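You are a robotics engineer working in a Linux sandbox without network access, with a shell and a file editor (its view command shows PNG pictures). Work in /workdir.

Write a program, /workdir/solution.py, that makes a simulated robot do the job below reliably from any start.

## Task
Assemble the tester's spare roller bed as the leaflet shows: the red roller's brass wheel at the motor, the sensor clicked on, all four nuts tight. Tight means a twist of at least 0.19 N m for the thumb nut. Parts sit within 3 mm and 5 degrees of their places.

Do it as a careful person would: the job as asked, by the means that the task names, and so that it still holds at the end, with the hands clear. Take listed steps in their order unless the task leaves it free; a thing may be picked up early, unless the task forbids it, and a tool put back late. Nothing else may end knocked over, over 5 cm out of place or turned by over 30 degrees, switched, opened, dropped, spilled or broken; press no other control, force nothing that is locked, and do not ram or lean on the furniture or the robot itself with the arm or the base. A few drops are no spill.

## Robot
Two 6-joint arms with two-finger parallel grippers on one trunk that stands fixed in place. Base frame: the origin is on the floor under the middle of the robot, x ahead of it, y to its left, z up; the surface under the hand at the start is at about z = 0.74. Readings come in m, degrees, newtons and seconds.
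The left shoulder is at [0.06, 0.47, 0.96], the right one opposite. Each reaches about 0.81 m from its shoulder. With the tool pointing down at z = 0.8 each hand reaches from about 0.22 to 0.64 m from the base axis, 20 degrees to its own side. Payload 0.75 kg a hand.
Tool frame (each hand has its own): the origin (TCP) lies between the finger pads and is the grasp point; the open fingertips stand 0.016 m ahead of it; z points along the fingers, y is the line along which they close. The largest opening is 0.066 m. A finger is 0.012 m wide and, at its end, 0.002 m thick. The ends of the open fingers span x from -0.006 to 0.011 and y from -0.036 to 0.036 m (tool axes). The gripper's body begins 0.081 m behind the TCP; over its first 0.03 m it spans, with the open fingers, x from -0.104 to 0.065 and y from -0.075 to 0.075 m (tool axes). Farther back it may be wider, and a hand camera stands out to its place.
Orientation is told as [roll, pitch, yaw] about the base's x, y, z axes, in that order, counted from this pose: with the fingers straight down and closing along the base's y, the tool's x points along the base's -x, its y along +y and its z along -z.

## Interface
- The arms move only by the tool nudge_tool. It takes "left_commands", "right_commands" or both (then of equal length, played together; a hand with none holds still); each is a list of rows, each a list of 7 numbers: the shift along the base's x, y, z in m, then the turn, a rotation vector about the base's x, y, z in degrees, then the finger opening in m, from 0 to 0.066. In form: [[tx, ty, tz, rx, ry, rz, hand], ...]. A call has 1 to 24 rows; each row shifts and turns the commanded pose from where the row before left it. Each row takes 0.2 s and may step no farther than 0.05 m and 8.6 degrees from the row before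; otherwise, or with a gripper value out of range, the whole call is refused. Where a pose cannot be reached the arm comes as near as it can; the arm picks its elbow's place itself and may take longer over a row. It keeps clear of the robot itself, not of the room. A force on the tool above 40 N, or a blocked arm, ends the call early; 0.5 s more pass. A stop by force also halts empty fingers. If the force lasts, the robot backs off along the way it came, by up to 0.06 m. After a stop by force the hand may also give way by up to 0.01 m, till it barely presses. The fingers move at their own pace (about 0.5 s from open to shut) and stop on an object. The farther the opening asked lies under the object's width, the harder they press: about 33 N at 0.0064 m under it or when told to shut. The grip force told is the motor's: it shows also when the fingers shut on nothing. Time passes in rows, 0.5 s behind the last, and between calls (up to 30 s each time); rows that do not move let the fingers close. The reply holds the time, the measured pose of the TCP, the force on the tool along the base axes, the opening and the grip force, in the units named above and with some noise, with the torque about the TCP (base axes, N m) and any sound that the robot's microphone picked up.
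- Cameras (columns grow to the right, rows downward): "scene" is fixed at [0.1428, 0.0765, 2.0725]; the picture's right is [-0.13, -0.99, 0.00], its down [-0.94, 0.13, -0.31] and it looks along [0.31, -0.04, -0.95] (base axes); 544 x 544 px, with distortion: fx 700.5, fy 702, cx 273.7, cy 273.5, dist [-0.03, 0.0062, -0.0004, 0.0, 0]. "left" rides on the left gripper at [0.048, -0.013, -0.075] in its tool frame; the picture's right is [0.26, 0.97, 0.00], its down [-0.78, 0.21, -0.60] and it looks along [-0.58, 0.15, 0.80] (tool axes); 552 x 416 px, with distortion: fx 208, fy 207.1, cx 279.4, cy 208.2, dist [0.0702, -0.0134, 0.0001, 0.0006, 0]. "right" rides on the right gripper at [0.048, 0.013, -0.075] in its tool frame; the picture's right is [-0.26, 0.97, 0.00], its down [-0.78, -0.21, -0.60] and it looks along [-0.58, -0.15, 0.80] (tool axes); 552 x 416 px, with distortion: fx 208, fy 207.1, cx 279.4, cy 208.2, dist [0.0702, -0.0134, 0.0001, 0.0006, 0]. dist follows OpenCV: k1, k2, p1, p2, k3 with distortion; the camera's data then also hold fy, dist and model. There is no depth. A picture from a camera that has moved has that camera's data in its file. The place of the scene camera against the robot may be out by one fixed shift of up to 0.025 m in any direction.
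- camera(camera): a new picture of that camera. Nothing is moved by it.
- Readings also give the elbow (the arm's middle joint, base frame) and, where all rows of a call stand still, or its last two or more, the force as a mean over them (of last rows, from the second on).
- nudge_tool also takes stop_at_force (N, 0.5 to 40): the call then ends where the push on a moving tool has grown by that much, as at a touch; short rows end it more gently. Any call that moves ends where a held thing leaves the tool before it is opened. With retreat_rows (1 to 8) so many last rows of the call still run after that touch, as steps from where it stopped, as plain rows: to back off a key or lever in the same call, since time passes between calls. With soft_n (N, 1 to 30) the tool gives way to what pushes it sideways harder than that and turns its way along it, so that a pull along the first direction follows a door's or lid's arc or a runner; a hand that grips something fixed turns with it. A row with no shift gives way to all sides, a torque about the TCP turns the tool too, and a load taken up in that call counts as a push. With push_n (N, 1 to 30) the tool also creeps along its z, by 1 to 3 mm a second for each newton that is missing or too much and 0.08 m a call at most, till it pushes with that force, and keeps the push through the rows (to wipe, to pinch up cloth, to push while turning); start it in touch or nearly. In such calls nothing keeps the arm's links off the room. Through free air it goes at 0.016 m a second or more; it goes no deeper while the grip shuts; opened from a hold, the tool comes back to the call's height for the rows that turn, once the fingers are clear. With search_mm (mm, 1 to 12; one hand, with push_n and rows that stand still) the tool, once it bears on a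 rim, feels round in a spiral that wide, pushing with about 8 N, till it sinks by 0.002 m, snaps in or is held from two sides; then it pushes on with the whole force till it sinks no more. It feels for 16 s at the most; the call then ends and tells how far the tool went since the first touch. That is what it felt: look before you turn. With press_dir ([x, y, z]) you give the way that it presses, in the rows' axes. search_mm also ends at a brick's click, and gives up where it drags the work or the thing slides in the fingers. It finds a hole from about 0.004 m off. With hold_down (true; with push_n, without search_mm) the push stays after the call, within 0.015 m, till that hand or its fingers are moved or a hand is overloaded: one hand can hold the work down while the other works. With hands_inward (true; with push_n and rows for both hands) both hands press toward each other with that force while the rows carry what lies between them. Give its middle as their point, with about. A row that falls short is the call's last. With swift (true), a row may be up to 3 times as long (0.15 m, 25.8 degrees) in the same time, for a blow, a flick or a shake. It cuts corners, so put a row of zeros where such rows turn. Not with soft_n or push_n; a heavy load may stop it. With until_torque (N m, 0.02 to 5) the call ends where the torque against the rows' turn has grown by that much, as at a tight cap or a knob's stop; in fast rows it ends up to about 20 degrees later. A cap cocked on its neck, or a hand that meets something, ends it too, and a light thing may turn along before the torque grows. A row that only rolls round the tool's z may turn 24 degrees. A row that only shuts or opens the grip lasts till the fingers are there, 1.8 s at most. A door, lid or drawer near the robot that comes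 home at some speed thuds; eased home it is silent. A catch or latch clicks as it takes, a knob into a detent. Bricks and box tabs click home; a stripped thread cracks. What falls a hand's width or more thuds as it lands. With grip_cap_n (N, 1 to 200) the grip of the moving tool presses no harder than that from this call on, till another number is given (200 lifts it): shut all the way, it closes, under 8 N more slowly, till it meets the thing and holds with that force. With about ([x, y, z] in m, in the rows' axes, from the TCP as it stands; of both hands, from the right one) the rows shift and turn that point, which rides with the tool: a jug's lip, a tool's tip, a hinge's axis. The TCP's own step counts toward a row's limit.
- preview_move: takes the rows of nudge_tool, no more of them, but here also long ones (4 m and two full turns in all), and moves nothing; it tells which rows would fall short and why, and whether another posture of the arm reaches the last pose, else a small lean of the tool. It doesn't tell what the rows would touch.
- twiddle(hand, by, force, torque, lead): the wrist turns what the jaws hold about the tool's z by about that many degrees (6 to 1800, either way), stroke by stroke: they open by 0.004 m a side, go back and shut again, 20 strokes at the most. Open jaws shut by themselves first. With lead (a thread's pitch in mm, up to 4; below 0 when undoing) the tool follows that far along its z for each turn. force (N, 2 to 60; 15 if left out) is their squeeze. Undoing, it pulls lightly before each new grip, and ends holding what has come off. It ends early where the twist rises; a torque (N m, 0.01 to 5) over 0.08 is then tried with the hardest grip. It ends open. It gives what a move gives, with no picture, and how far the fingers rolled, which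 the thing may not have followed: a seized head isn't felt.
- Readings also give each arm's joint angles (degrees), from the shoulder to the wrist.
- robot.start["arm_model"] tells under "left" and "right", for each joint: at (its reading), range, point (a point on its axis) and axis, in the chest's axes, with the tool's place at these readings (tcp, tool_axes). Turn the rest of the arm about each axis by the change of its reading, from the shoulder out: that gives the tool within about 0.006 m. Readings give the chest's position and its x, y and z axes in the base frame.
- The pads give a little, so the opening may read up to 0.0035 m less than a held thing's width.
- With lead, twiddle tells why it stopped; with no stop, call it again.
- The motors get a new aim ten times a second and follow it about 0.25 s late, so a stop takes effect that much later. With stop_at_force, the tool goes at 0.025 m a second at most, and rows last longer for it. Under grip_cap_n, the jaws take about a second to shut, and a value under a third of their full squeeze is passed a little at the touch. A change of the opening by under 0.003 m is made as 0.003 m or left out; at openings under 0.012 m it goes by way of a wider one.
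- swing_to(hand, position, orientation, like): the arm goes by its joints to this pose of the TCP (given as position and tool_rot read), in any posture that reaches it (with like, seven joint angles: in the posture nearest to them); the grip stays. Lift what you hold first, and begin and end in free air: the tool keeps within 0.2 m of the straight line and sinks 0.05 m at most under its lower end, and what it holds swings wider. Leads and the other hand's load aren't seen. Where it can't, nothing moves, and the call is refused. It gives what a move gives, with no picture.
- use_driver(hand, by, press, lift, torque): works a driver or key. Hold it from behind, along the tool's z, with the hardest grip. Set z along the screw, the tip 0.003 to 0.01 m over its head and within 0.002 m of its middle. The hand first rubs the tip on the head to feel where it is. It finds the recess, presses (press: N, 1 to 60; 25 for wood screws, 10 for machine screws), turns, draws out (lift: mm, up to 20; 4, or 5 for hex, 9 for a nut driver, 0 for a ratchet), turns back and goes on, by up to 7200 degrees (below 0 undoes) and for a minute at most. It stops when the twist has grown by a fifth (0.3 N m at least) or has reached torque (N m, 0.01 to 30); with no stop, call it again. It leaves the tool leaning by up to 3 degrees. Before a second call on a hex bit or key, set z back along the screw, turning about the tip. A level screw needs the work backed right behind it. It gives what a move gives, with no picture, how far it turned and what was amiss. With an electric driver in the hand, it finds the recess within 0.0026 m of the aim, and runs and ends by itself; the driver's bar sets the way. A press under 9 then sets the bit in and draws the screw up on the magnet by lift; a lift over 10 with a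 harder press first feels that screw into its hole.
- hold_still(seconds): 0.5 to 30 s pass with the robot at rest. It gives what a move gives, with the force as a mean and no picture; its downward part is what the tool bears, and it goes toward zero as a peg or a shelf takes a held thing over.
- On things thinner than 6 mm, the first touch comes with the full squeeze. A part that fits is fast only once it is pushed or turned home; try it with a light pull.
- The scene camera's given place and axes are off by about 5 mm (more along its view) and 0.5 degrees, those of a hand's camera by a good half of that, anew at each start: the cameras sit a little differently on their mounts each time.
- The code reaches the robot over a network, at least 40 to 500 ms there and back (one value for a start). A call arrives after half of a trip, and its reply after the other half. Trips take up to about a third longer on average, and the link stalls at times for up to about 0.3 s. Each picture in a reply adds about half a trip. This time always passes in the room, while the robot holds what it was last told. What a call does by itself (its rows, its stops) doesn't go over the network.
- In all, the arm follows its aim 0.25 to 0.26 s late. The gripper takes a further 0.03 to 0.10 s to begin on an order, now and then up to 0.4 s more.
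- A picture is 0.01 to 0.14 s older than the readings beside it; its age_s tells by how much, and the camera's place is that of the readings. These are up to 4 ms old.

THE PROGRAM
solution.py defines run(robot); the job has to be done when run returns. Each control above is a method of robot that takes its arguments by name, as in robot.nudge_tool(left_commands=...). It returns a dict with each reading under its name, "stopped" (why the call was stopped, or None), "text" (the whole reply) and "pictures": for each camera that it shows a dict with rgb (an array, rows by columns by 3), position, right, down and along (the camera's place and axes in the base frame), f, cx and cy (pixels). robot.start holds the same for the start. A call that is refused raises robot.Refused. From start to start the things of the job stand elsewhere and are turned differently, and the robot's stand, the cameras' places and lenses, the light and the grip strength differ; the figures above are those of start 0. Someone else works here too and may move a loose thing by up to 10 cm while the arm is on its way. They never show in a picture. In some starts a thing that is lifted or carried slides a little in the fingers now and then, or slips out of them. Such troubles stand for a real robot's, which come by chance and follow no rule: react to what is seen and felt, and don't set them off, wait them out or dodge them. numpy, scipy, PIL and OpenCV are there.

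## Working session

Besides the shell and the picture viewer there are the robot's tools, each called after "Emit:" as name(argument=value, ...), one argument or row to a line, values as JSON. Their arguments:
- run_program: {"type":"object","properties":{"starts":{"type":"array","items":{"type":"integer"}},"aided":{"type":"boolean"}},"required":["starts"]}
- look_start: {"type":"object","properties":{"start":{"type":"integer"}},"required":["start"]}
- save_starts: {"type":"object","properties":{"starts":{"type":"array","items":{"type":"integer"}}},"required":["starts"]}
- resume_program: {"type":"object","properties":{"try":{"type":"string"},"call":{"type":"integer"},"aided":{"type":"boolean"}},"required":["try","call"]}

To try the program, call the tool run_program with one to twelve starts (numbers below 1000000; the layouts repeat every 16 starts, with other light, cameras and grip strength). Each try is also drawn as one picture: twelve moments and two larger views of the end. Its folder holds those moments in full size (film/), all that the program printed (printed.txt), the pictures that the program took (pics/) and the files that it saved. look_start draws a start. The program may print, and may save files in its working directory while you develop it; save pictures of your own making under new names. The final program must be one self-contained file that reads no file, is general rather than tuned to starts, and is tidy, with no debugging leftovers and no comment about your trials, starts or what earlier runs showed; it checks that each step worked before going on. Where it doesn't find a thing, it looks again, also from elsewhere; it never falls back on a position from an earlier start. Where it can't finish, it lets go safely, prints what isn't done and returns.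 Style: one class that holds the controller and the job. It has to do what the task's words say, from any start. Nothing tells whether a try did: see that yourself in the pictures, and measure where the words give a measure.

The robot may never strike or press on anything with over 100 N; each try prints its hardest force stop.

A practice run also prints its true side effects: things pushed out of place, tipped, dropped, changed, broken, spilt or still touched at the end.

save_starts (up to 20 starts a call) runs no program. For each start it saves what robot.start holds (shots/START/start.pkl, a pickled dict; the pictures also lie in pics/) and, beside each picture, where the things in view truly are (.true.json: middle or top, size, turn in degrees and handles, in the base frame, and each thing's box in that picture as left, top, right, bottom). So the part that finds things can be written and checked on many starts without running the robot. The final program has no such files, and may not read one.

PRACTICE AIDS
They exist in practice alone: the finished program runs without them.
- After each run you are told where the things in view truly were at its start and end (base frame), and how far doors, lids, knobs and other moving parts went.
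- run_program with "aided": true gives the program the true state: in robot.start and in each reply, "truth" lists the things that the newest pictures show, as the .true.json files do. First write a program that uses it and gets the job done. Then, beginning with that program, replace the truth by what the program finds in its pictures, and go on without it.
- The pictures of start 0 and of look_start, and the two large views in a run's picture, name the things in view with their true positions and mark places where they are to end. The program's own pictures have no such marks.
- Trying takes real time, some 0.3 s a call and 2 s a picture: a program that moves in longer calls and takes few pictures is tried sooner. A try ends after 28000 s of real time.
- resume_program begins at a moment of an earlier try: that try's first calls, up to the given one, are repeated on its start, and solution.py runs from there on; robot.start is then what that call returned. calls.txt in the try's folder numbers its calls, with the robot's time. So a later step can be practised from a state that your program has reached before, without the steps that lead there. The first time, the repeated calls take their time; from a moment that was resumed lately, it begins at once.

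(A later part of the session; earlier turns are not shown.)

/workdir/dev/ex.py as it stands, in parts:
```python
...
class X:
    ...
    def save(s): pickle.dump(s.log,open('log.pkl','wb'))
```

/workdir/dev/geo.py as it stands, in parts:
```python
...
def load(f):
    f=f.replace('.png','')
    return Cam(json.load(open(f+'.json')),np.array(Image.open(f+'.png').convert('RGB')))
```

```bash
cd /workdir; cat dev/ex.py dev/kin.py dev/vis.py
```

```text
import numpy as np, pickle, os, time
from scipy.spatial.transform import Rotation as Rot
np.set_printoptions(precision=4,suppress=True,linewidth=200)
R0=np.diag([-1.,1,-1])
def rot_of(rpy): return Rot.from_euler('xyz',rpy,degrees=True).as_matrix()@R0
def rv(a): return Rot.from_rotvec(a,degrees=True).as_matrix()
class X:
    def __init__(s,robot):
        s.r=robot; s.last=robot.start; s.log=[]; s.truth=robot.start.get('truth')
        s.cmd={h:s.pose(h) for h in('left','right')}; s.g={h:0.066 for h in s.cmd}
    def pose(s,h): return np.array(s.last[h+'_position']),rot_of(s.last[h+'_tool_rot'])
    def show(s,h,tag=''):
        if getattr(s,"quiet",0): return
        l=s.last
        print(tag,h,l[h+'_position'],l[h+'_tool_rot'],'F',l[h+'_force'],'T',l[h+'_ft_torque'],'g',l[h+'_grip_width'],l[h+'_grasp_force'],'q',l[h+'_joint angles'],l['stopped'],l['time'])
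        ex=[t for t in l['text'].split('\n') if not t.startswith(('left_','right_','chest','time','left joints','right joints'))]
        if ex: print('     ',ex)
    def go(s,h,p,R=None,g=None,step=0.03,**k):
        p0,Ra=s.cmd[h]
        if R is None: R=Ra
        if g is not None: s.g[h]=g
        p=np.array(p,float)
        r=Rot.from_matrix(R@Ra.T).as_rotvec(degrees=True)
        n=int(max(1,np.ceil(np.linalg.norm(p-p0)/step),np.ceil(np.linalg.norm(r)/7)))
        rows=[list((p-p0)/n)+list(r/n)+[s.g[h]]]*n
        s.cmd[h]=(p,R)
        while rows:
            s.last=s.r.nudge_tool(**{h+'_commands':[[float(x) for x in r] for r in rows[:24]]},**k); rows=rows[24:]
            s.show(h,'go %s'%p)
            if s.last['stopped']: s.cmd[h]=s.pose(h); break
        if np.linalg.norm(s.pose(h)[0]-p)>0.015: s.cmd[h]=s.pose(h)
    def rel(s,h,d,**k): s.go(h,s.cmd[h][0]+np.array(d),**k)
    def grip(s,h,g,n=3,**k):
        s.g[h]=g; s.last=s.r.nudge_tool(**{h+'_commands':[[0,0,0,0,0,0,g]]*n},**k); s.show(h,'grip')
    def snap(s,c):
        r=s.r.camera(camera=c); s.log.append((c,r,s.last)); s.truth=r.get('truth'); return r
    def tr(s,*names):
        for o in s.truth or []:
            if any(n in o['name'] for n in names): print('   T',o['name'],o['centre'],o.get('yaw'),o.get('tilt'),o.get('foot_top_z'))
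    def save(s): pickle.dump(s.log,open('log.pkl','wb'))
import numpy as np
from scipy.spatial.transform import Rotation as Rot
R0=np.diag([-1.,1,-1])
def rot_of(rpy): return Rot.from_euler('xyz',rpy,degrees=True).as_matrix()@R0
J=[0,1,3,4,5,6]
class Kin:
    def __init__(s,start,h):
        m=start['arm_model'][h]; o=np.array([0,0,0.96])
        s.at=np.radians(np.array(m['at'])[J]); s.pt=np.array(m['point'])[J]+o; s.ax=np.array(m['axis'])[J]; s.ax/=np.linalg.norm(s.ax,axis=1)[:,None]
        s.tcp=np.array(m['tcp'])+o; u,_,vt=np.linalg.svd(np.array(m['tool_axes']).T); s.R=u@vt
    def fk(s,q,jac=False):
        R=np.eye(3);t=np.zeros(3);A=[];P=[]
        for k in range(6):
            A.append(R@s.ax[k]);P.append(R@s.pt[k]+t)
            Rk=Rot.from_rotvec(s.ax[k]*(q[k]-s.at[k])).as_matrix()
            t=t+R@(s.pt[k]-Rk@s.pt[k]); R=R@Rk
        p=R@s.tcp+t
        if jac:
            A=np.array(A);P=np.array(P)
            return p,R@s.R,np.vstack([np.cross(A,p-P).T,A.T])
        return p,R@s.R
    def ik(s,p,R,q):
        q=q.copy()
        for i in range(50):
            p1,R1,Jm=s.fk(q,True); e=np.r_[p-p1,Rot.from_matrix(R@R1.T).as_rotvec()]
            if np.abs(e).max()<1e-7: break
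            d=np.linalg.solve(Jm.T@Jm+1e-6*np.eye(6),Jm.T@e); q+=d*min(1,0.3/np.abs(d).max())
        return q
import numpy as np, cv2
from types import SimpleNamespace as NS
from scipy.spatial.transform import Rotation
from scipy.spatial import ConvexHull

def pose(p=(0,0,0), R=None):
    T=np.eye(4); T[:3,3]=p
    if R is not None: T[:3,:3]=R
    return T
def turn(v): return Rotation.from_rotvec(np.asarray(v,float)).as_matrix()
def yawed(a): return turn([0,0,a])
def inv(T): return pose(-T[:3,:3].T@T[:3,3],T[:3,:3].T)
def move(T,P): return np.asarray(P,float)@T[:3,:3].T+T[:3,3]
def twist(x): return pose(x[:3],turn(x[3:]))
def untwist(T): return np.r_[T[:3,3],Rotation.from_matrix(T[:3,:3]).as_rotvec()]
def skew(v): return np.array([[0,-v[2],v[1]],[v[2],0,-v[0]],[-v[1],v[0],0]])
def adjoint(T):
    A=np.zeros((6,6)); A[:3,:3]=A[3:,3:]=T[:3,:3]; A[:3,3:]=skew(T[:3,3])@T[:3,:3]; return A
def spread(mm,deg,T=None):
    C=np.diag(np.r_[np.broadcast_to(mm,3)*1e-3,np.radians(np.broadcast_to(deg,3))]**2)
    if T is None: return C
    A=adjoint(T); return A@C@A.T

def make_view(d):
    R=np.array([d['right'],d['down'],d['along']],float).T
    u,_,vt=np.linalg.svd(R)
    rgb=np.asarray(d['rgb'])
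    img=cv2.GaussianBlur(np.sqrt(rgb.astype(np.float32)/255+0.02),(0,0),0.6)
    return NS(T=pose(d['position'],u@vt),rgb=rgb,img=img,f=np.array([d['f'],d.get('fy',d['f'])]),c=np.array([d['cx'],d['cy']]),
              D=np.array(d.get('dist',[0]*5),float),free=np.ones(rgb.shape[:2],bool))
def project(v,P):
    z=np.maximum(P[...,2],1e-3); x=P[...,0]/z; y=P[...,1]/z; r=np.minimum(x*x+y*y,3.3); k1,k2,p1,p2,k3=v.D
    g=1+r*(k1+r*(k2+r*k3))
    return np.stack([x*g+2*p1*x*y+p2*(r+2*x*x),y*g+p1*(r+2*y*y)+2*p2*x*y],-1)*v.f+v.c
def rays(v,uv):
    K=np.array([[v.f[0],0,v.c[0]],[0,v.f[1],v.c[1]],[0,0,1]])
    n=cv2.undistortPointsIter(np.asarray(uv,float).reshape(-1,1,2),K,v.D,None,None,(3,30,1e-9))[:,0]
    return np.c_[n,np.ones(len(n))]
def sample(img,uv):
    uv=np.asarray(uv,np.float32)
    return cv2.remap(img,uv[...,0],uv[...,1],cv2.INTER_LINEAR,borderMode=cv2.BORDER_REPLICATE)
def is_free(v,uv):
    h,w=v.free.shape; i=np.rint(uv).astype(int)
    ok=(i[...,0]>2)&(i[...,0]<w-3)&(i[...,1]>2)&(i[...,1]<h-3)
    return ok&v.free[np.clip(i[...,1],0,h-1),np.clip(i[...,0],0,w-1)]

def new_model(step): return NS(step=step,P=[],T=[],solids=[],rods=[])
def add_line(m,a,b,n=None):
    a=np.array(a,float);b=np.array(b,float);L=np.linalg.norm(b-a); n=n or max(1,int(round(L/m.step)))
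    m.P+=list(a+np.outer((np.arange(n)+.5)/n,b-a)); m.T+=[(b-a)/L]*n
def add_solid(m,pts):
    eq=ConvexHull(np.array(pts,float)).equations
    m.solids.append(np.unique(np.round(eq,7),axis=0))
def add_prism(m,outline,shift,solid=True,bottom=True):
    A=np.array(outline,float);B=A+shift
    for i in range(len(A)):
        if bottom: add_line(m,A[i-1],A[i])
        add_line(m,B[i-1],B[i]);add_line(m,A[i],B[i])
    if solid: add_solid(m,np.r_[A,B])
def add_box(m,lo,hi,**k):
    add_prism(m,[(lo[0],lo[1],lo[2]),(hi[0],lo[1],lo[2]),(hi[0],hi[1],lo[2]),(lo[0],hi[1],lo[2])],(0,0,hi[2]-lo[2]),**k)
def ring(c,axis,r,n):
    a=np.cross(axis,(1,0,0) if abs(axis[0])<.9 else (0,1,0)); a/=np.linalg.norm(a); b=np.cross(axis,a); t=2*np.pi*(np.arange(n)+.5)/n
    return np.array(c)+r*(np.outer(np.cos(t),a)+np.outer(np.sin(t),b)),np.outer(-np.sin(t),a)+np.outer(np.cos(t),b)
def add_circle(m,c,axis,r,n=None):
    P,T=ring(c,np.array(axis,float),r,n or max(12,int(2*np.pi*r/m.step))); m.P+=list(P);m.T+=list(T)
def add_rod(m,a,b,r,ends=(True,True),n=None):
    a=np.array(a,float);b=np.array(b,float);L=np.linalg.norm(b-a);ax=(b-a)/L
    for c,e in zip((a,b),ends):
        if e: add_circle(m,c,ax,r,n)
    k=max(2,int(L/m.step)); m.rods.append((a+np.outer((np.arange(k)+.5)/k,b-a),ax,r))
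    add_solid(m,np.r_[ring(a,ax,r,12)[0],ring(b,ax,r,12)[0]])
def finish(m):
    m.P=np.array(m.P);m.T=np.array(m.T)
    F=max(len(s) for s in m.solids)
    m.planes=np.array([np.r_[s,np.repeat(s[:1],F-len(s),0)] for s in m.solids]); return m
def hidden(planes,eye,P):
    n=planes[...,:3].reshape(-1,3).astype(np.float32); d=(planes[...,3].ravel()+1e-4).astype(np.float32)
    a=(n@eye+d).astype(np.float32); b=P.astype(np.float32)@n.T+d
    with np.errstate(divide='ignore',invalid='ignore'):
        t=a/(a-b)
    sh=(len(P),)+planes.shape[:2]
    enter=np.where(a>0,np.where(b>0,2,t),0).reshape(sh).max(2)
    leave=np.where((a<=0)&(b>0),t,1).reshape(sh).min(2)
    return (enter<leave).any(1)
def visible_edges(m,T,others=()):
    eye=inv(T)[:3,3]; P=[m.P];D=[m.T]
    for C,ax,r in m.rods:
        w=eye-C[0]; w=w-ax*(w@ax); d=np.linalg.norm(w)
        if d>r*1.2:
            w/=d; s=np.cross(ax,w)*np.sqrt(1-(r/d)**2)
            P+=[C+r*(w*r/d+s),C+r*(w*r/d-s)]; D+=[np.tile(ax,(2*len(C),1))]
    P=np.concatenate(P);D=np.concatenate(D)
    ok=~hidden(m.planes,eye,P)
    for o,To in others:
        M=inv(To); ok&=~hidden(o.planes,M[:3,3],move(M@T,P))
    return P[ok],D[ok]
def in_picture(v,T,P,D):
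    Pc=move(T,P); uv=project(v,Pc)
    t=project(v,Pc+1e-4*D@T[:3,:3].T)-uv; L=np.linalg.norm(t,axis=1)
    ok=is_free(v,uv)&(Pc[:,2]>0.015)&(L>0.2e-4*v.f[0]/np.maximum(Pc[:,2],1e-3))
    n=np.c_[-t[:,1],t[:,0]]/np.maximum(L,1e-12)[:,None]
    return ok,uv,n
def jacobian(v,T,P,n):
    Pc=move(T,P); uv=project(v,Pc)
    g=np.stack([((project(v,Pc+1e-5*T[:3,k])-uv)*n).sum(1)*1e5 for k in range(3)],1)
    return np.c_[g,np.cross(P,g)]
def edge_profiles(v,uv,n,reach):
    s=np.arange(-reach-1,reach+1.01,0.5); t=np.c_[n[:,1],-n[:,0]]
    pts=uv[:,None]+n[:,None]*s[None,:,None]
    I=sum(sample(v.img,pts+k*t[:,None]) for k in(-1,0,1))/3
    return s[1:-1],np.linalg.norm(I[:,2:]-I[:,:-2],axis=2)
def match_edges(v,uv,n,sigma):
    s,g=edge_profiles(v,uv,n,int(np.ceil(2.5*sigma))+1)
    a,b,c=g[:,:-2],g[:,1:-1],g[:,2:]
    peak=(b>=a)&(b>c)
    off=s[1:-1]+0.25*(a-c)/np.minimum(a-2*b+c,-1e-9)
    w=np.where(peak,b*b/(b*b+0.025**2)*np.exp(-0.5*(off/sigma)**2),0)
    k=w.argmax(1); i=np.arange(len(k))
    return off[i,k],w[i,k]
def refine(v,m,T,T0,C,sigmas,others=()):
    W=np.linalg.inv(C); seen=None
    for sg in sigmas:
        if seen is None or sg>=1: seen=visible_edges(m,T,others)
        P,D=seen
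        ok,uv,n=in_picture(v,T,P,D)
        if ok.sum()<10: return NS(T=T,score=0,count=0,C=C,total=0)
        P,uv,n=P[ok],uv[ok],n[ok]
        r,w=match_edges(v,uv,n,sg); J=jacobian(v,T,P,n)
        H=J.T@(J*w[:,None])/(2*sg)**2+W
        T=T@twist(np.linalg.solve(H,J.T@(w*r)/(2*sg)**2-W@untwist(inv(T0)@T)))
    return NS(T=T,score=w.mean(),count=len(w),C=np.linalg.inv(H),total=w.sum(),r=r,w=w,P=P,n=n,uv=uv)
def edge_maps(v,blur):
    gx=cv2.Sobel(v.img,cv2.CV_32F,1,0,scale=1/8);gy=cv2.Sobel(v.img,cv2.CV_32F,0,1,scale=1/8)
    xx,yy,xy=(gx*gx).sum(2),(gy*gy).sum(2),(gx*gy).sum(2)
    mag=xx+yy; ang=0.5*np.arctan2(2*xy,xx-yy); s=mag/(mag+0.025**2)*v.free
    out=[]
    for k in range(8):
        e=(s*np.exp(4*(np.cos(2*(ang-k*np.pi/8))-1))).astype(np.float32)
        e=cv2.GaussianBlur(cv2.dilate(e,np.ones((2*int(blur/2)+1,)*2,np.uint8)),(0,0),blur/2)
        out.append(e-0.7*cv2.GaussianBlur(e,(0,0),3*blur))
    return np.array(out)
def search(v,m,T0,C,others=(),tries=4000,keep=6,blur=4,rng=np.random.default_rng(0)):
    E=edge_maps(v,blur); h,w=v.free.shape
    P,D=visible_edges(m,T0,others); ok,uv,n=in_picture(v,T0,P,D)
    if ok.sum()<10: return NS(T=T0,score=0,count=0,C=C,total=0)
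    pick=rng.permutation(np.flatnonzero(ok))[:250]
    P=P[pick]; ch=np.rint(np.arctan2(n[pick,1],n[pick,0])*8/np.pi).astype(int)%8
    L=np.linalg.cholesky(C)
    def rate(Z):
        X=Z@L.T; Q=np.einsum('kij,nj->kni',Rotation.from_rotvec(X[:,3:]).as_matrix(),P)+X[:,None,:3]
        i=np.rint(project(v,move(T0,Q))).astype(int)
        return E[ch,np.clip(i[...,1],0,h-1),np.clip(i[...,0],0,w-1)].mean(1)-0.002*(Z*Z).sum(1)
    Z=rng.normal(size=(tries,6))*1.2
    for sd,top in((0.3,60),(0.12,30)):
        Z=Z[np.argsort(-rate(Z))[:top]]
        K=Z[:,None]+rng.normal(size=(top,40,6))*sd; K[:,0]=Z
        Z=K[np.arange(top),rate(K.reshape(-1,6)).reshape(top,40).argmax(1)]
    Z=Z[np.argsort(-rate(Z))]; fits=[];done=[]
    for z in Z:
        T=T0@twist(L@z); at=project(v,move(T,P))
        if any(np.linalg.norm(at-a,axis=1).mean()<3 for a in done): continue
        done.append(at); fits.append(refine(v,m,T,T0,C,(3,2,1.5,1,0.7,0.7),others))
        if len(fits)==keep: break
    return max(fits,key=lambda f:f.total)
def overlay(v,items,scale=2):
    im=cv2.resize(v.rgb,None,fx=scale,fy=scale,interpolation=cv2.INTER_CUBIC)
    for m,T,col in items:
        P,D=visible_edges(m,T); ok,uv,n=in_picture(v,T,P,D)
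        for p in uv[ok]: cv2.circle(im,tuple(np.rint(((p+.5)*scale-.5)*16).astype(int)),10,col,-1,cv2.LINE_AA,4)
    return im
```

```bash
cd /workdir; cat dev/fm.py dev/ba.py dev/t5.py dev/mont.py dev/plot.py
```

```text
from vis import *
PAR=dict(px=115,y0=-77.9,y1=115,th=8,ry=61.5,rw=8.05,rx=110.5,rz=27.4,n1=33.3,n2=67.6,nw=8.6,nz=10.9,ch=1.5,cw=1.5,sx=98.9,sr=3.9,sz=47,sc=1,st=3,gx=3.5,gy=7,gz=8,gc=1,gw=1,mx=-87,mz=19.4,mr=11.9,m0=83.6,m1=111.8,br=5.35,b0=72.4,b1=80.9)
def frame_model(par=PAR,step=0.003):
    p=NS(**{k:v*1e-3 for k,v in par.items()}); m=new_model(step)
    add_box(m,(-p.px,p.y0,-p.th),(p.px,p.y1,0))
    for y in(-p.ry,p.ry):
        left=[(-p.rx,0),(-p.rx,p.rz-p.ch),(-p.rx+p.cw,p.rz)]; prof=[(p.rx,0)]+left
        blocks=[]
        for x in(-p.n2,-p.n1,p.n1,p.n2):
            a=[(x-p.nw-p.cw,p.rz),(x-p.nw,p.rz-p.ch),(x-p.nw,p.nz)]; b=[(x+p.nw,p.nz),(x+p.nw,p.rz-p.ch),(x+p.nw+p.cw,p.rz)]
            prof+=a+b; blocks.append(left+a); left=b
        a=[(p.rx-p.cw,p.rz),(p.rx,p.rz-p.ch)]
        prof+=a; blocks.append(left+a+[(p.rx,0)]); blocks.append([(-p.rx,0),(p.rx,0),(p.rx,p.nz),(-p.rx,p.nz)])
        add_prism(m,[(x,y-p.rw,z) for x,z in prof],(0,2*p.rw,0),solid=False)
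        for b in blocks: add_solid(m,[(x,y+s*p.rw,z) for x,z in b for s in(-1,1)])
        for x in(-p.sx,p.sx):
            add_rod(m,(x,y,p.rz),(x,y,p.sz-p.sc),p.sr); add_circle(m,(x,y,p.sz),(0,0,1),p.st)
    add_box(m,(-p.gx,-p.gy,0),(p.gx,p.gy,p.gz-p.gc))
    c=[(a*(p.gx-p.gw),b*(p.gy-p.gw),p.gz) for a,b in((1,1),(1,-1),(-1,-1),(-1,1))]
    for i in range(4): add_line(m,c[i-1],c[i])
    add_solid(m,c+[(a*p.gx,b*p.gy,p.gz-p.gc) for a in(-1,1) for b in(-1,1)])
    add_rod(m,(p.mx,p.m0,p.mz),(p.mx,p.m1,p.mz),p.mr)
    add_rod(m,(p.mx,p.b0,p.mz),(p.mx,p.b1,p.mz),p.br)
    return finish(m)
def frame_truth(truth):
    f=[o for o in truth if 'frame' in o['name']][0]; R=yawed(np.radians(f['yaw']))
    return pose(np.r_[f['centre'][:2],0.753]-R@[0,0.0185,0],R)
def dark_mask(v):
    g=cv2.GaussianBlur(v.rgb,(0,0),1.5).max(2)<75
    n,l=cv2.connectedComponents(g.astype(np.uint8)); keep=np.unique(np.r_[l[-1],l[200:,0],l[200:,-1]]); keep=keep[keep>0]
    v.free=cv2.dilate(np.isin(l,keep).astype(np.uint8),np.ones((9,9),np.uint8))==0
import vis
from vis import *
_orig=vis.add_line
def frozen(build,par,counts=None):
    """build with the same sampling as a reference model"""
    rec=[]; it=iter(counts) if counts else None
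    def al(m,a,b,n=None):
        k=len(m.P); _orig(m,a,b,next(it) if it else n); rec.append(len(m.P)-k)
    oc=vis.add_circle
    def ac(m,c,axis,r,n=None):
        k=len(m.P); oc(m,c,axis,r,next(it) if it else n); rec.append(len(m.P)-k)
    vis.add_line=al; vis.add_circle=ac; g=build.__globals__; sv={k:g.get(k) for k in('add_line','add_circle')}; g['add_line']=al; g['add_circle']=ac
    m=build(par); vis.add_line=_orig; vis.add_circle=oc; g.update({k:v for k,v in sv.items() if v})
    m.rods=[(C[0]-(C[1]-C[0])/2+np.outer((np.arange(8)+.5)/8,(C[-1]-C[0])*len(C)/(len(C)-1)),ax,r) for C,ax,r in m.rods]
    return m,rec
def all_edges(m,T):
    eye=inv(T)[:3,3]; P=[m.P];D=[m.T]
    for C,ax,r in m.rods:
        w=eye-C[0]; w=w-ax*(w@ax); d=max(np.linalg.norm(w),r*1.01)
        w/=d; s=np.cross(ax,w)*np.sqrt(1-(r/d)**2)
        P+=[C+r*(w*r/d+s),C+r*(w*r/d-s)]; D+=[np.tile(ax,(2*len(C),1))]
    return np.concatenate(P),np.concatenate(D)
def adjust(build,par,free,views,Ts,sigmas,priors=None):
    par=dict(par)
    for sg in sigmas:
        m,cnt=frozen(build,par); ms=[frozen(build,{**par,k:par[k]+0.01},cnt)[0] for k in free]
        S=np.eye(len(free))*0.05; b=np.zeros(len(free)); keep=[]; sc=[]
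        for i,(v,T) in enumerate(zip(views,Ts)):
            P,D=all_edges(m,T); ok,uv,n=in_picture(v,T,P,D); ok&=~hidden(m.planes,inv(T)[:3,3],P)
            if ok.sum()<15: keep.append(None); continue
            r,w=match_edges(v,uv[ok],n[ok],sg); J=jacobian(v,T,P[ok],n[ok]); sc.append(w.mean())
            G=np.stack([((all_edges(mk,T)[0]-P)[ok]*J[:,:3]).sum(1)/0.01 for mk in ms],1)
            H=J.T@(J*w[:,None])+np.eye(6)*1e2; g=J.T@(w*r)
            if priors: W=np.linalg.inv(priors[i][1]); H+=W; g-=W@untwist(inv(priors[i][0])@T)
            B=J.T@(G*w[:,None]); Hi=np.linalg.inv(H)
            S+=G.T@(G*w[:,None])-B.T@Hi@B; b+=G.T@(w*r)-B.T@Hi@g; keep.append((Hi,g,B))
        d=np.linalg.solve(S,b)
        for i,k in enumerate(keep):
            if k: Ts[i]=Ts[i]@twist(k[0]@(k[1]-k[2]@d))
        for k,x in zip(free,d): par[k]+=x
        print(sg,round(np.mean(sc),3),' '.join('%s=%.2f'%(k,par[k]) for k in free))
    return par
import sys,pickle,time; sys.path.insert(0,'/workdir/dev')
from fm import *
from kin import *
from scipy.optimize import least_squares
np.set_printoptions(precision=2,suppress=True,linewidth=220)
par,Ts,meta=pickle.load(open('dev/fpar.pkl','rb'))
def grav(K,q):
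    p,R,Jm=K.fk(q,True)
    # unit-weight torques for a mass at the TCP frame points
    def tq(pt): return (Jm[:3]+np.cross(Jm[3:].T,pt-p).T)[2]*-1
    w=p-0.2*R[:,2]
    return tq(w),tq(p)-tq(w),tq(p+R[:,0]*0.1)-tq(p)
for st in (2,5,14):
    s=pickle.load(open(f'shots/{st}/start.pkl','rb')); log=pickle.load(open(f'runs/005_start{st}/log.pkl','rb')); F=frame_truth(log[0][1]['truth'])
    for h in('left','right'):
        K=Kin(s,h); D=[]; qp=None
        for (run,s_,i),T in zip(meta,Ts):
            if run!='005' or s_!=st or log[i][0]!=h: continue
            _,r,l=log[i]; v=make_view(r['pictures'][h]); tool=pose(l[h+'_position'],rot_of(l[h+'_tool_rot']))
            if qp is None: M=inv(tool)@v.T
            tool=v.T@inv(M)
            q=np.radians(np.array(l[h+'_joint angles'])[J]); q=K.ik(tool[:3,3],tool[:3,:3],q)
            if qp is not None: D.append((q,T,np.sign(q-qp),grav(K,q)))
            qp=q
        for mode in range(3):
            def res(x):
                out=[]
                for q,T,sg,g in D:
                    dq=x[:6].copy()
                    if mode>0: dq+=x[16:22]*sg
                    if mode>1: dq+=x[22:28]*(g[0]+0.5*g[1])+x[28:34]*g[2]
                    p,R=K.fk(q+dq); A=pose(p,R); e=untwist(inv(A)@F@twist([*x[12:15],0,0,x[15]])@inv(T)@inv(M)@twist(-x[6:12]))
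                    out.append(np.r_[e[:3]*1e3,np.degrees(e[3:])*3])
                return np.r_[np.ravel(out),x[:6]/0.05*.5,x[6:9]/.003*.5,x[9:12]/.005*.5,x[12:15]/[.001,.001,.005]*.5,x[15]/.005*.5,x[16:]/0.1]
            o=least_squares(res,np.zeros(34)); x=o.x; R_=o.fun[:6*len(D)].reshape(-1,6)
            print(st,h[0],mode,'rms',R_.std(0)/[1,1,1,3,3,3],'off',np.degrees(x[:6]),'cam',x[6:9]*1e3,np.degrees(x[9:12]),'F',x[12:15]*1e3, *(['bl',np.degrees(x[16:22])] if mode==1 else ['g',np.degrees(x[22:34]).round(1)] if mode==2 else []))
import sys
from PIL import Image, ImageDraw
def mont(files,out,cols=2,scale=1.5,crop=None):
    ims=[Image.open(f).convert('RGB') for f in files]
    if crop: ims=[i.crop(crop) for i in ims]
    w=int(max(i.width for i in ims)*scale);h=int(max(i.height for i in ims)*scale)
    W=Image.new('RGB',(w*cols,h*((len(ims)+cols-1)//cols)))
    for k,i in enumerate(ims):
        i=i.resize((int(i.width*scale),int(i.height*scale)),Image.BICUBIC)
        ImageDraw.Draw(i).text((3,3),files[k].split('/')[-1],fill=(255,0,255))
        W.paste(i,((k%cols)*w,(k//cols)*h))
    W.save(out)
if __name__=='__main__':
    mont(sys.argv[4:],sys.argv[1],int(sys.argv[2]),float(sys.argv[3]))
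import numpy as np, cv2
from PIL import Image
COL=[(220,0,0),(0,140,0),(0,0,220),(200,120,0),(150,0,150),(0,150,150)]
def panel(series,title='',w=600,h=260,x=None):
    im=np.full((h,w,3),255,np.uint8); a=np.concatenate([np.ravel(s) for s in series]); lo,hi=np.nanmin(a),np.nanmax(a); hi+=1e-9
    Y=lambda y:(h-12-(np.asarray(y)-lo)/(hi-lo)*(h-30))
    for t in np.linspace(lo,hi,5): cv2.line(im,(0,int(Y(t))),(w,int(Y(t))),(225,225,225)); cv2.putText(im,'%.2f'%t,(0,int(Y(t))),0,.4,(0,0,0))
    for k,s in enumerate(series):
        X=np.linspace(45,w-5,len(s)) if x is None else 45+(np.array(x)-min(x))/(max(x)-min(x))*(w-50)
        P=np.c_[X,Y(s)].astype(np.int32); cv2.polylines(im,[P],False,COL[k%6],1,cv2.LINE_AA)
        for p in P: cv2.circle(im,tuple(p),2,COL[k%6],-1)
    cv2.putText(im,title,(60,12),0,.5,(0,0,0)); return im
def sheet(ps,cols,out='/workdir/pics/a.png'):
    ps=list(ps)
    while len(ps)%cols: ps.append(np.zeros_like(ps[0]))
    Image.fromarray(np.vstack([np.hstack(ps[i:i+cols]) for i in range(0,len(ps),cols)])).save(out)
```

View /workdir/start0/pics/000_scene.png

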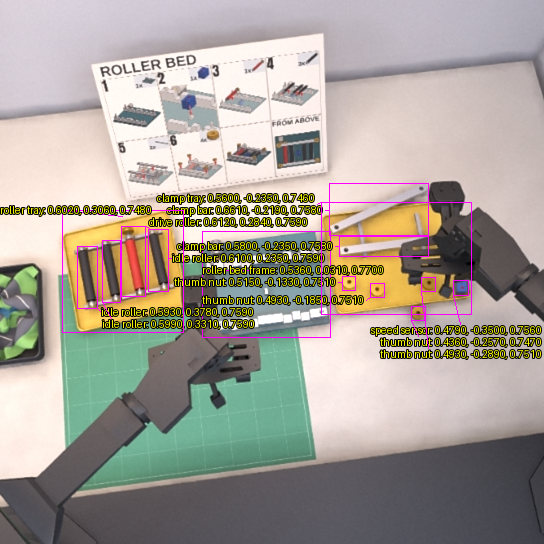

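```bash
cd /workdir; ls runs/006_start2/pics | head -100 | tr '\n' ' '; python3 - <<'E'
import pickle
l=pickle.load(open('runs/006_start2/log.pkl','rb'))
print(len(l)); 
for o in l[0][1]['truth']: print(o)
E
python3 dev/mont.py pics/a.png 4 0.8 $(for i in 1 2 3 4 5 6 7 8 9 10 11 12; do echo shots/$i/pics/000_scene.png; done)
```

```text
000_left.json 000_left.png 000_right.json 000_right.png 000_scene.json 000_scene.png 004_scene.json 004_scene.png 008_left.json 008_left.png 010_left.json 010_left.png 012_left.json 012_left.png 015_left.json 015_left.png 017_left.json 017_left.png 020_left.json 020_left.png 022_left.json 022_left.png 025_left.json 025_left.png 030_right.json 030_right.png 032_right.json 032_right.png 035_right.json 035_right.png 037_right.json 037_right.png 039_right.json 039_right.png 042_right.json 042_right.png 044_right.json 044_right.png 047_right.json 047_right.png 164_right.json 164_right.png 166_right.json 166_right.png 168_right.json 168_right.png 171_right.json 171_right.png 173_right.json 173_right.png 175_right.json 175_right.png 178_right.json 178_right.png 180_right.json 180_right.png 182_right.json 182_right.png 184_right.json 184_right.png 187_right.json 187_right.png 189_right.json 189_right.png 191_right.json 191_right.png 193_right.json 193_right.png 195_right.json 195_right.png 198_right.json 198_right.png 202_left.json 202_left.png 205_left.json 205_left.png 207_left.json 207_left.png 209_left.json 209_left.png 211_left.json 211_left.png 213_left.json 213_left.png 215_left.json 215_left.png 218_left.json 218_left.png 41
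{'name': 'roller bed frame', 'centre': [0.43, 0.048, 0.77], 'size': [0.23, 0.193, 0.06], 'yaw': -103.0, 'tilt': 0, 'foot_top_z': [0.74, 0.8]}
{'name': 'drive roller', 'centre': [0.549, 0.302, 0.759], 'size': [0.025, 0.144, 0.025], 'yaw': -82.0, 'tilt': 7, 'foot_top_z': [0.745, 0.773]}
{'name': 'idle roller', 'centre': [0.528, 0.396, 0.759], 'size': [0.02, 0.128, 0.02], 'yaw': -82.0, 'tilt': 7, 'foot_top_z': [0.748, 0.77]}
{'name': 'idle roller', 'centre': [0.535, 0.349, 0.759], 'size': [0.02, 0.128, 0.02], 'yaw': -82.0, 'tilt': 7, 'foot_top_z': [0.748, 0.77]}
{'name': 'idle roller', 'centre': [0.548, 0.254, 0.759], 'size': [0.02, 0.128, 0.02], 'yaw': -82.0, 'tilt': 7, 'foot_top_z': [0.748, 0.77]}
{'name': 'clamp bar', 'centre': [0.53, -0.235, 0.758], 'size': [0.22, 0.016, 0.012], 'yaw': -90.0, 'tilt': 0, 'foot_top_z': [0.752, 0.764]}
{'name': 'clamp bar', 'centre': [0.58, -0.235, 0.758], 'size': [0.22, 0.016, 0.012], 'yaw': -90.0, 'tilt': 0, 'foot_top_z': [0.752, 0.764]}
{'name': 'speed sensor', 'centre': [0.455, -0.335, 0.756], 'size': [0.02, 0.03, 0.024], 'yaw': -90.0, 'tilt': 0, 'foot_top_z': [0.744, 0.768]}
{'name': 'thumb nut', 'centre': [0.465, -0.133, 0.751], 'size': [0.026, 0.026, 0.015], 'yaw': 90.0, 'tilt': 0, 'foot_top_z': [0.744, 0.759]}
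{'name': 'thumb nut', 'centre': [0.443, -0.185, 0.751], 'size': [0.026, 0.026, 0.015], 'yaw': 90.0, 'tilt': 0, 'foot_top_z': [0.744, 0.759]}
{'name': 'thumb nut', 'centre': [0.467, -0.268, 0.751], 'size': [0.026, 0.026, 0.015], 'yaw': 48.0, 'tilt': 0, 'foot_top_z': [0.744, 0.759]}
{'name': 'thumb nut', 'centre': [0.303, -0.337, 0.747], 'size': [0.026, 0.026, 0.015], 'yaw': -54.0, 'tilt': 0, 'foot_top_z': [0.74, 0.755]}
{'name': 'playmat', 'centre': [0.486, 0.562, 0.76], 'corners': [[0.415, 0.656, 0.745], [0.41, 0.485, 0.775], [0.57, 0.476, 0.775], [0.569, 0.638, 0.748]], 'top_z': 0.789, 'own_corners': [[0.415, 0.656, 0.745], [0.433, 0.478, 0.746], [0.558, 0.467, 0.778], [0.546, 0.656, 0.745]], 'lies_open': 0.29}
{'name': 'mat tray', 'centre': [0.485, 0.565, 0.757], 'size': [0.19, 0.19, 0.035], 'yaw': -90.0, 'tilt': 0, 'foot_top_z': [0.74, 0.775]}
{'name': 'roller tray', 'centre': [0.538, 0.324, 0.748], 'size': [0.22, 0.21, 0.017], 'yaw': -82.0, 'tilt': 0, 'foot_top_z': [0.74, 0.757]}
```

View /workdir/pics/a.png

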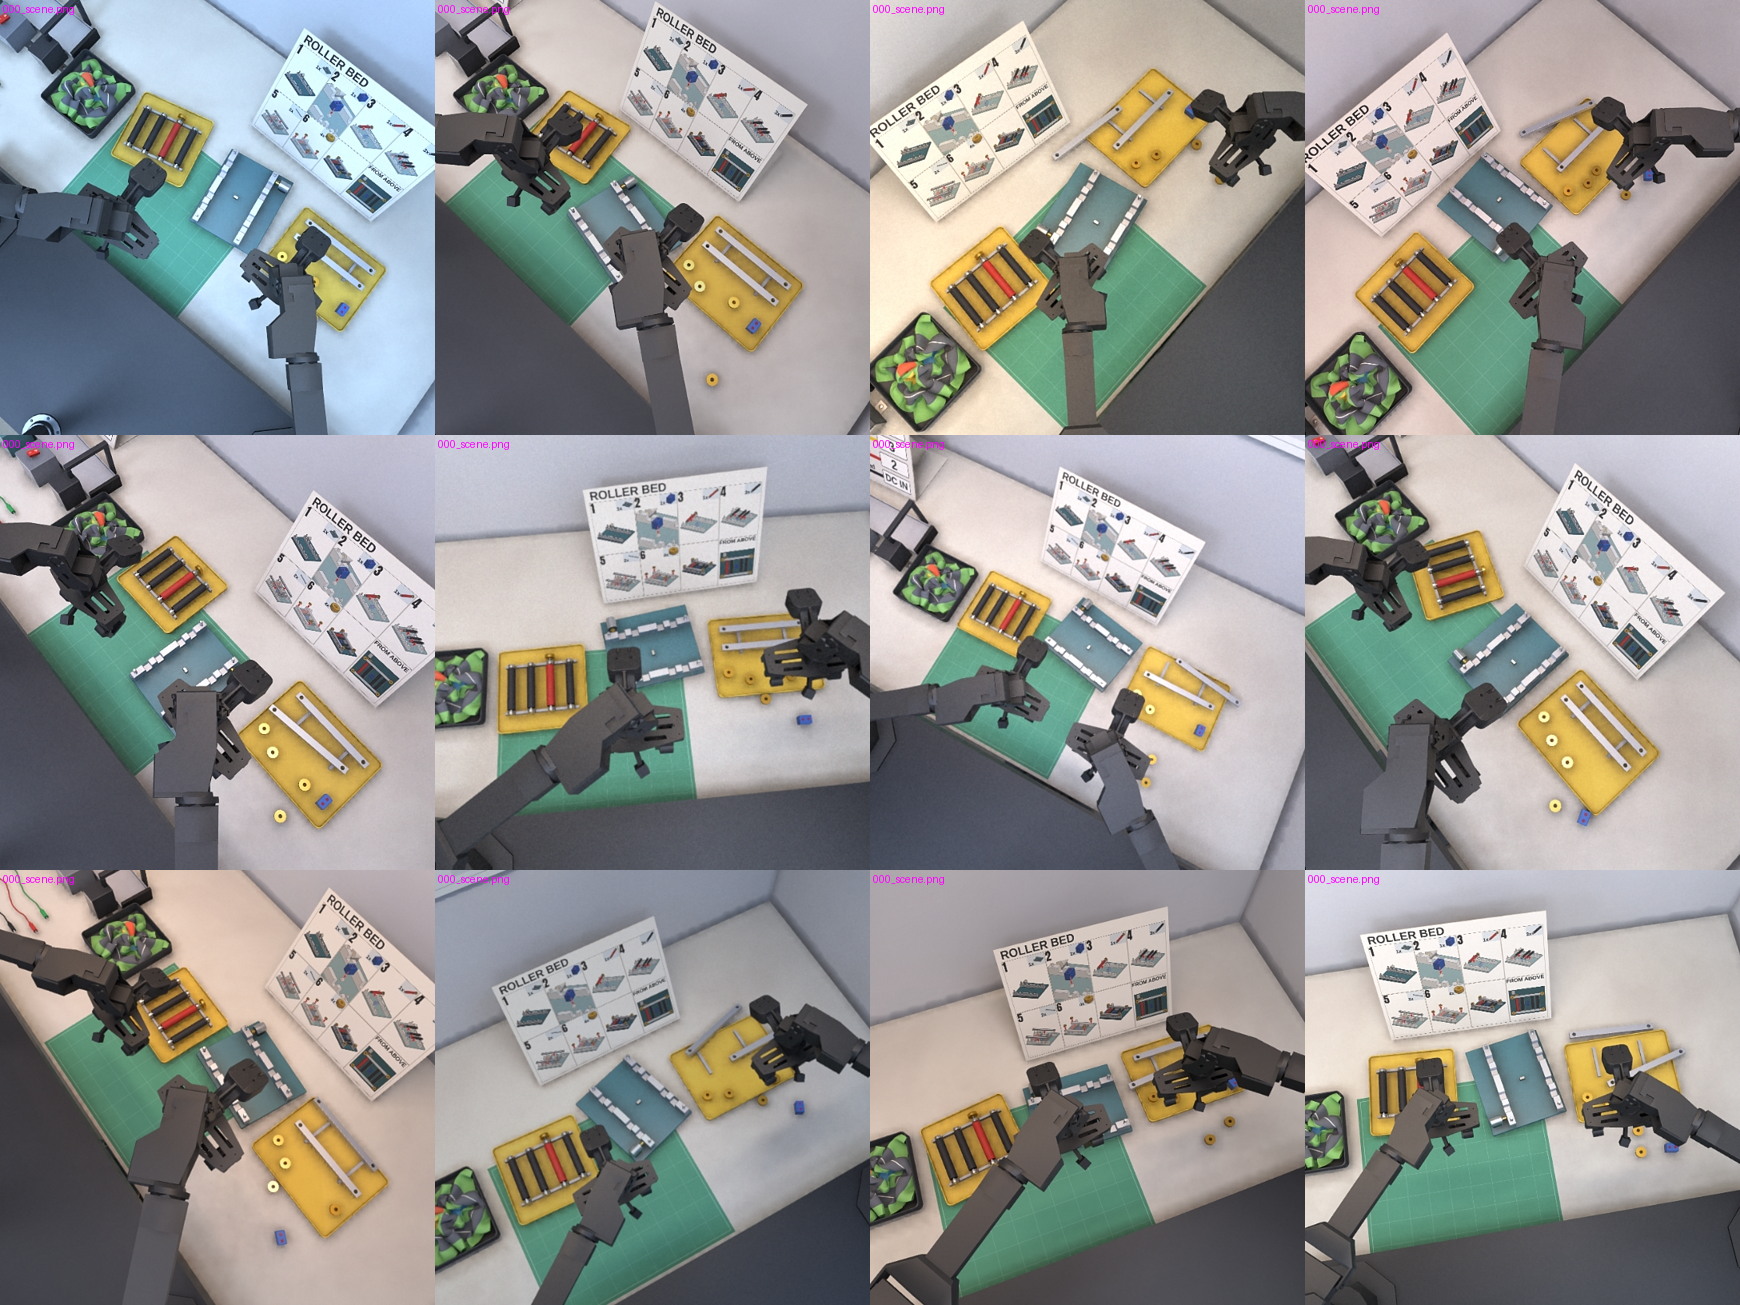

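```bash
cd /workdir; P=runs/006_start2/pics; python3 dev/mont.py pics/a.png 3 1.1 $P/164_right.png $P/168_right.png $P/173_right.png $P/175_right.png $P/180_right.png $P/184_right.png $P/187_right.png $P/191_right.png $P/198_right.png;  python3 dev/mont.py pics/b.png 3 1.1 $P/202_left.png $P/205_left.png $P/209_left.png $P/211_left.png $P/215_left.png $P/218_left.png
```

```text
(no output)
```

View /workdir/pics/a.png

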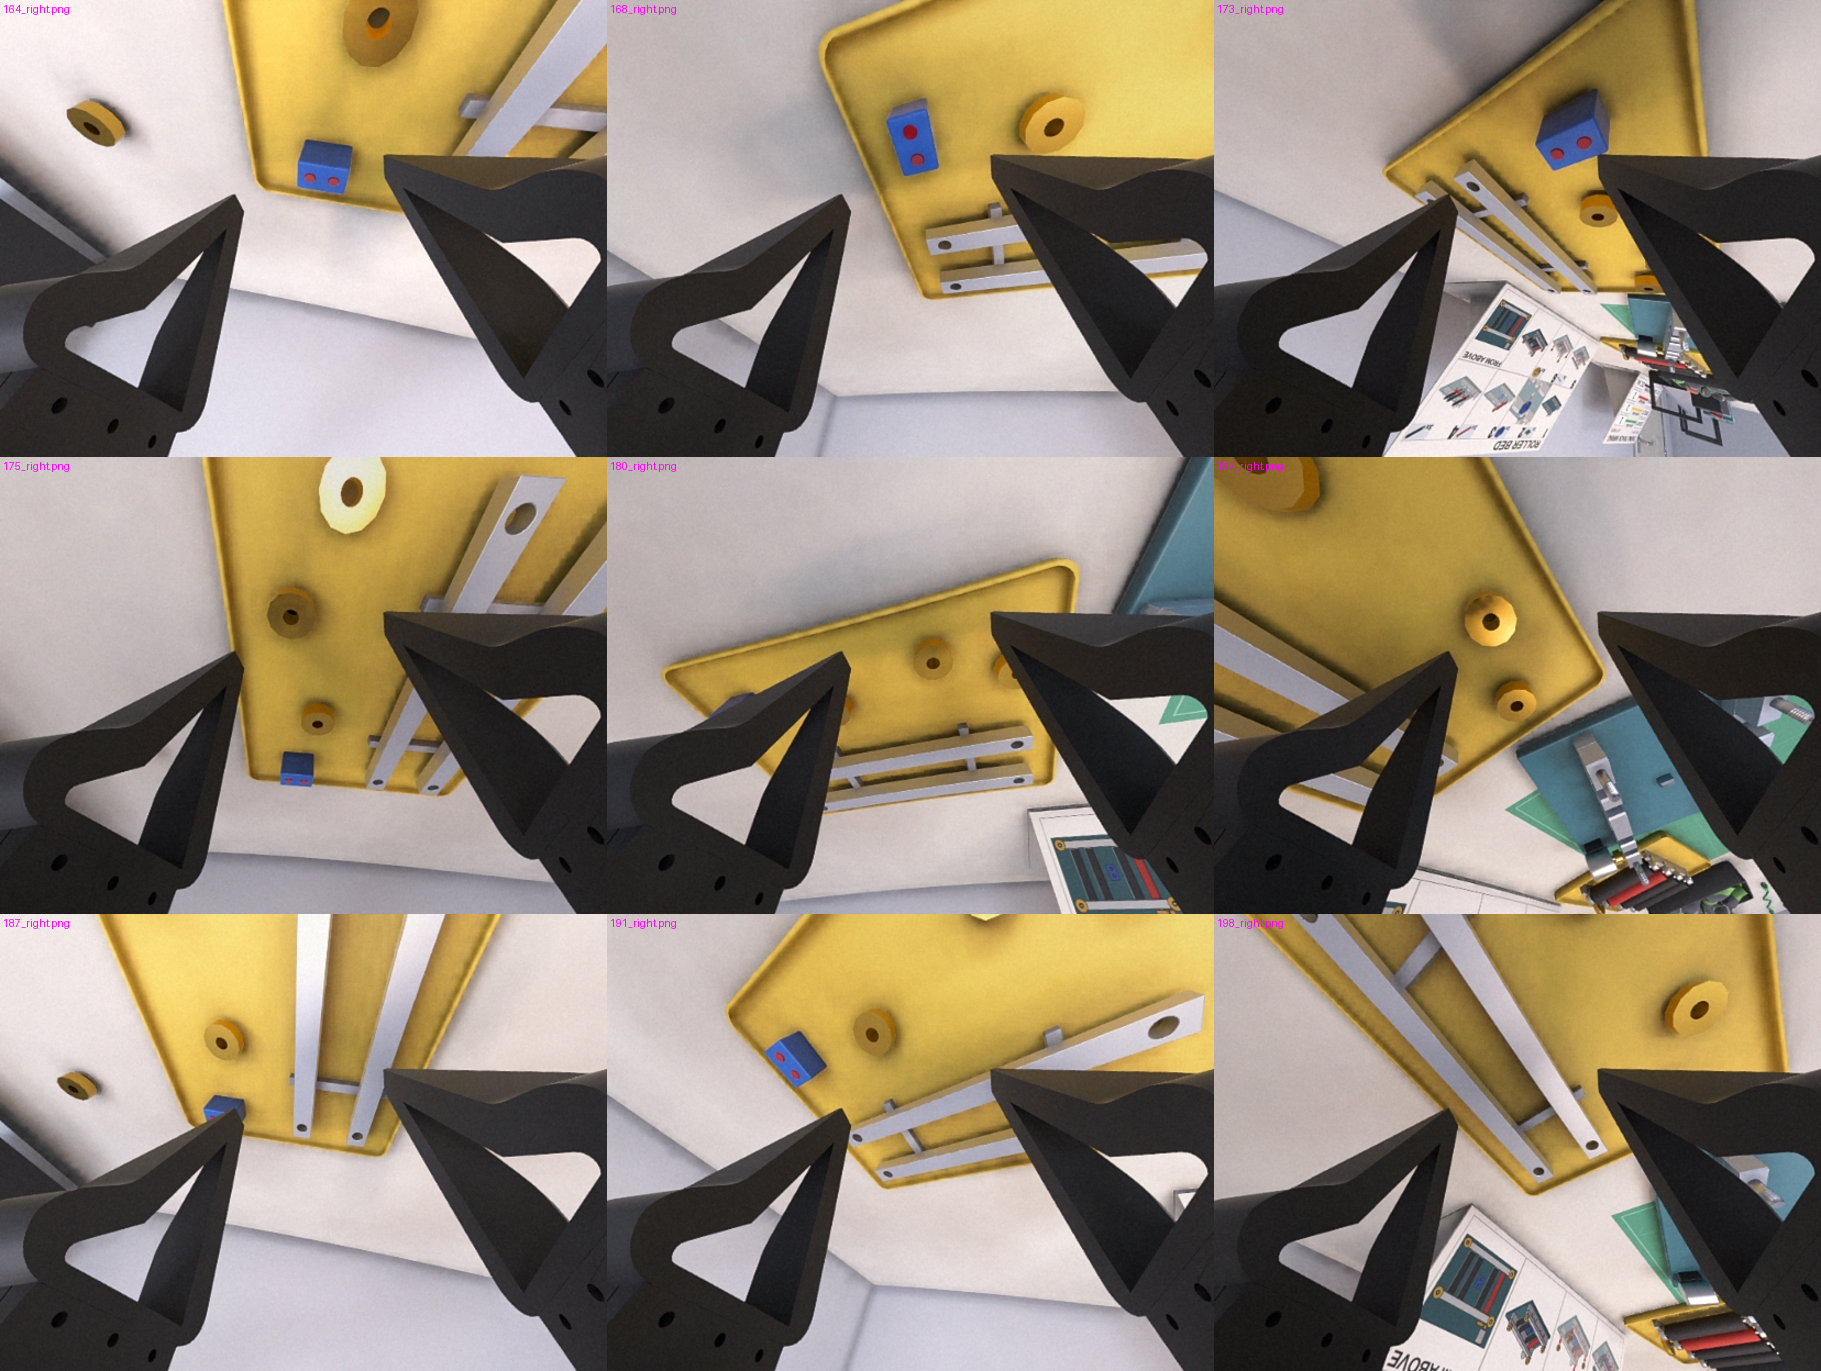

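View /workdir/pics/b.png

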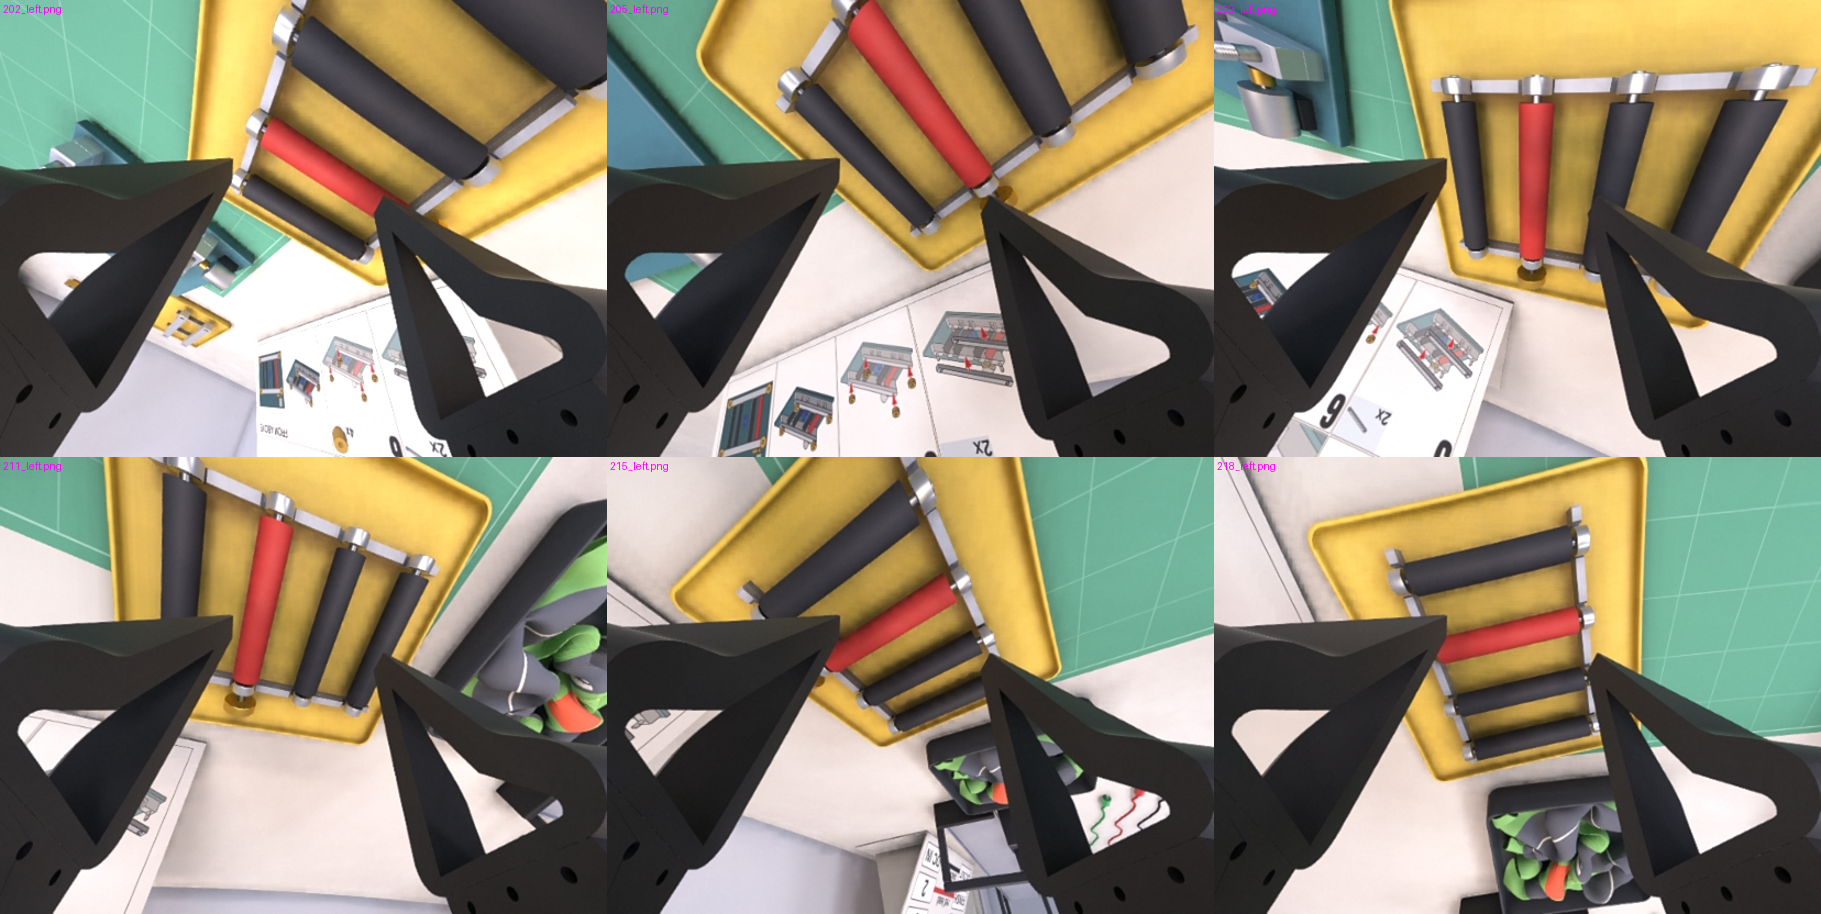

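```bash
cd /workdir; python3 - <<'E'
import cv2,numpy as np
from PIL import Image
ims=[]
for f in ('030_right','037_right'):
    a=np.array(Image.open(f'runs/006_start5/pics/{f}.png').convert('RGB')).astype(float)
    a=(np.clip(a/130,0,1)**0.6*255).astype(np.uint8)[120:]
    a=cv2.resize(a,None,fx=3,fy=3,interpolation=cv2.INTER_CUBIC)
    for x in range(0,552,50): cv2.line(a,(x*3+1,0),(x*3+1,12),(255,0,0)); cv2.putText(a,str(x),(x*3+3,22),0,.45,(255,0,0))
    for y in range(150,416,50): cv2.line(a,(0,(y-120)*3+1),(12,(y-120)*3+1),(255,0,0)); cv2.putText(a,str(y),(14,(y-120)*3+5),0,.45,(255,0,0))
    ims.append(a)
Image.fromarray(np.vstack(ims)).save('pics/a.png')
E
```

```text
(no output)
```

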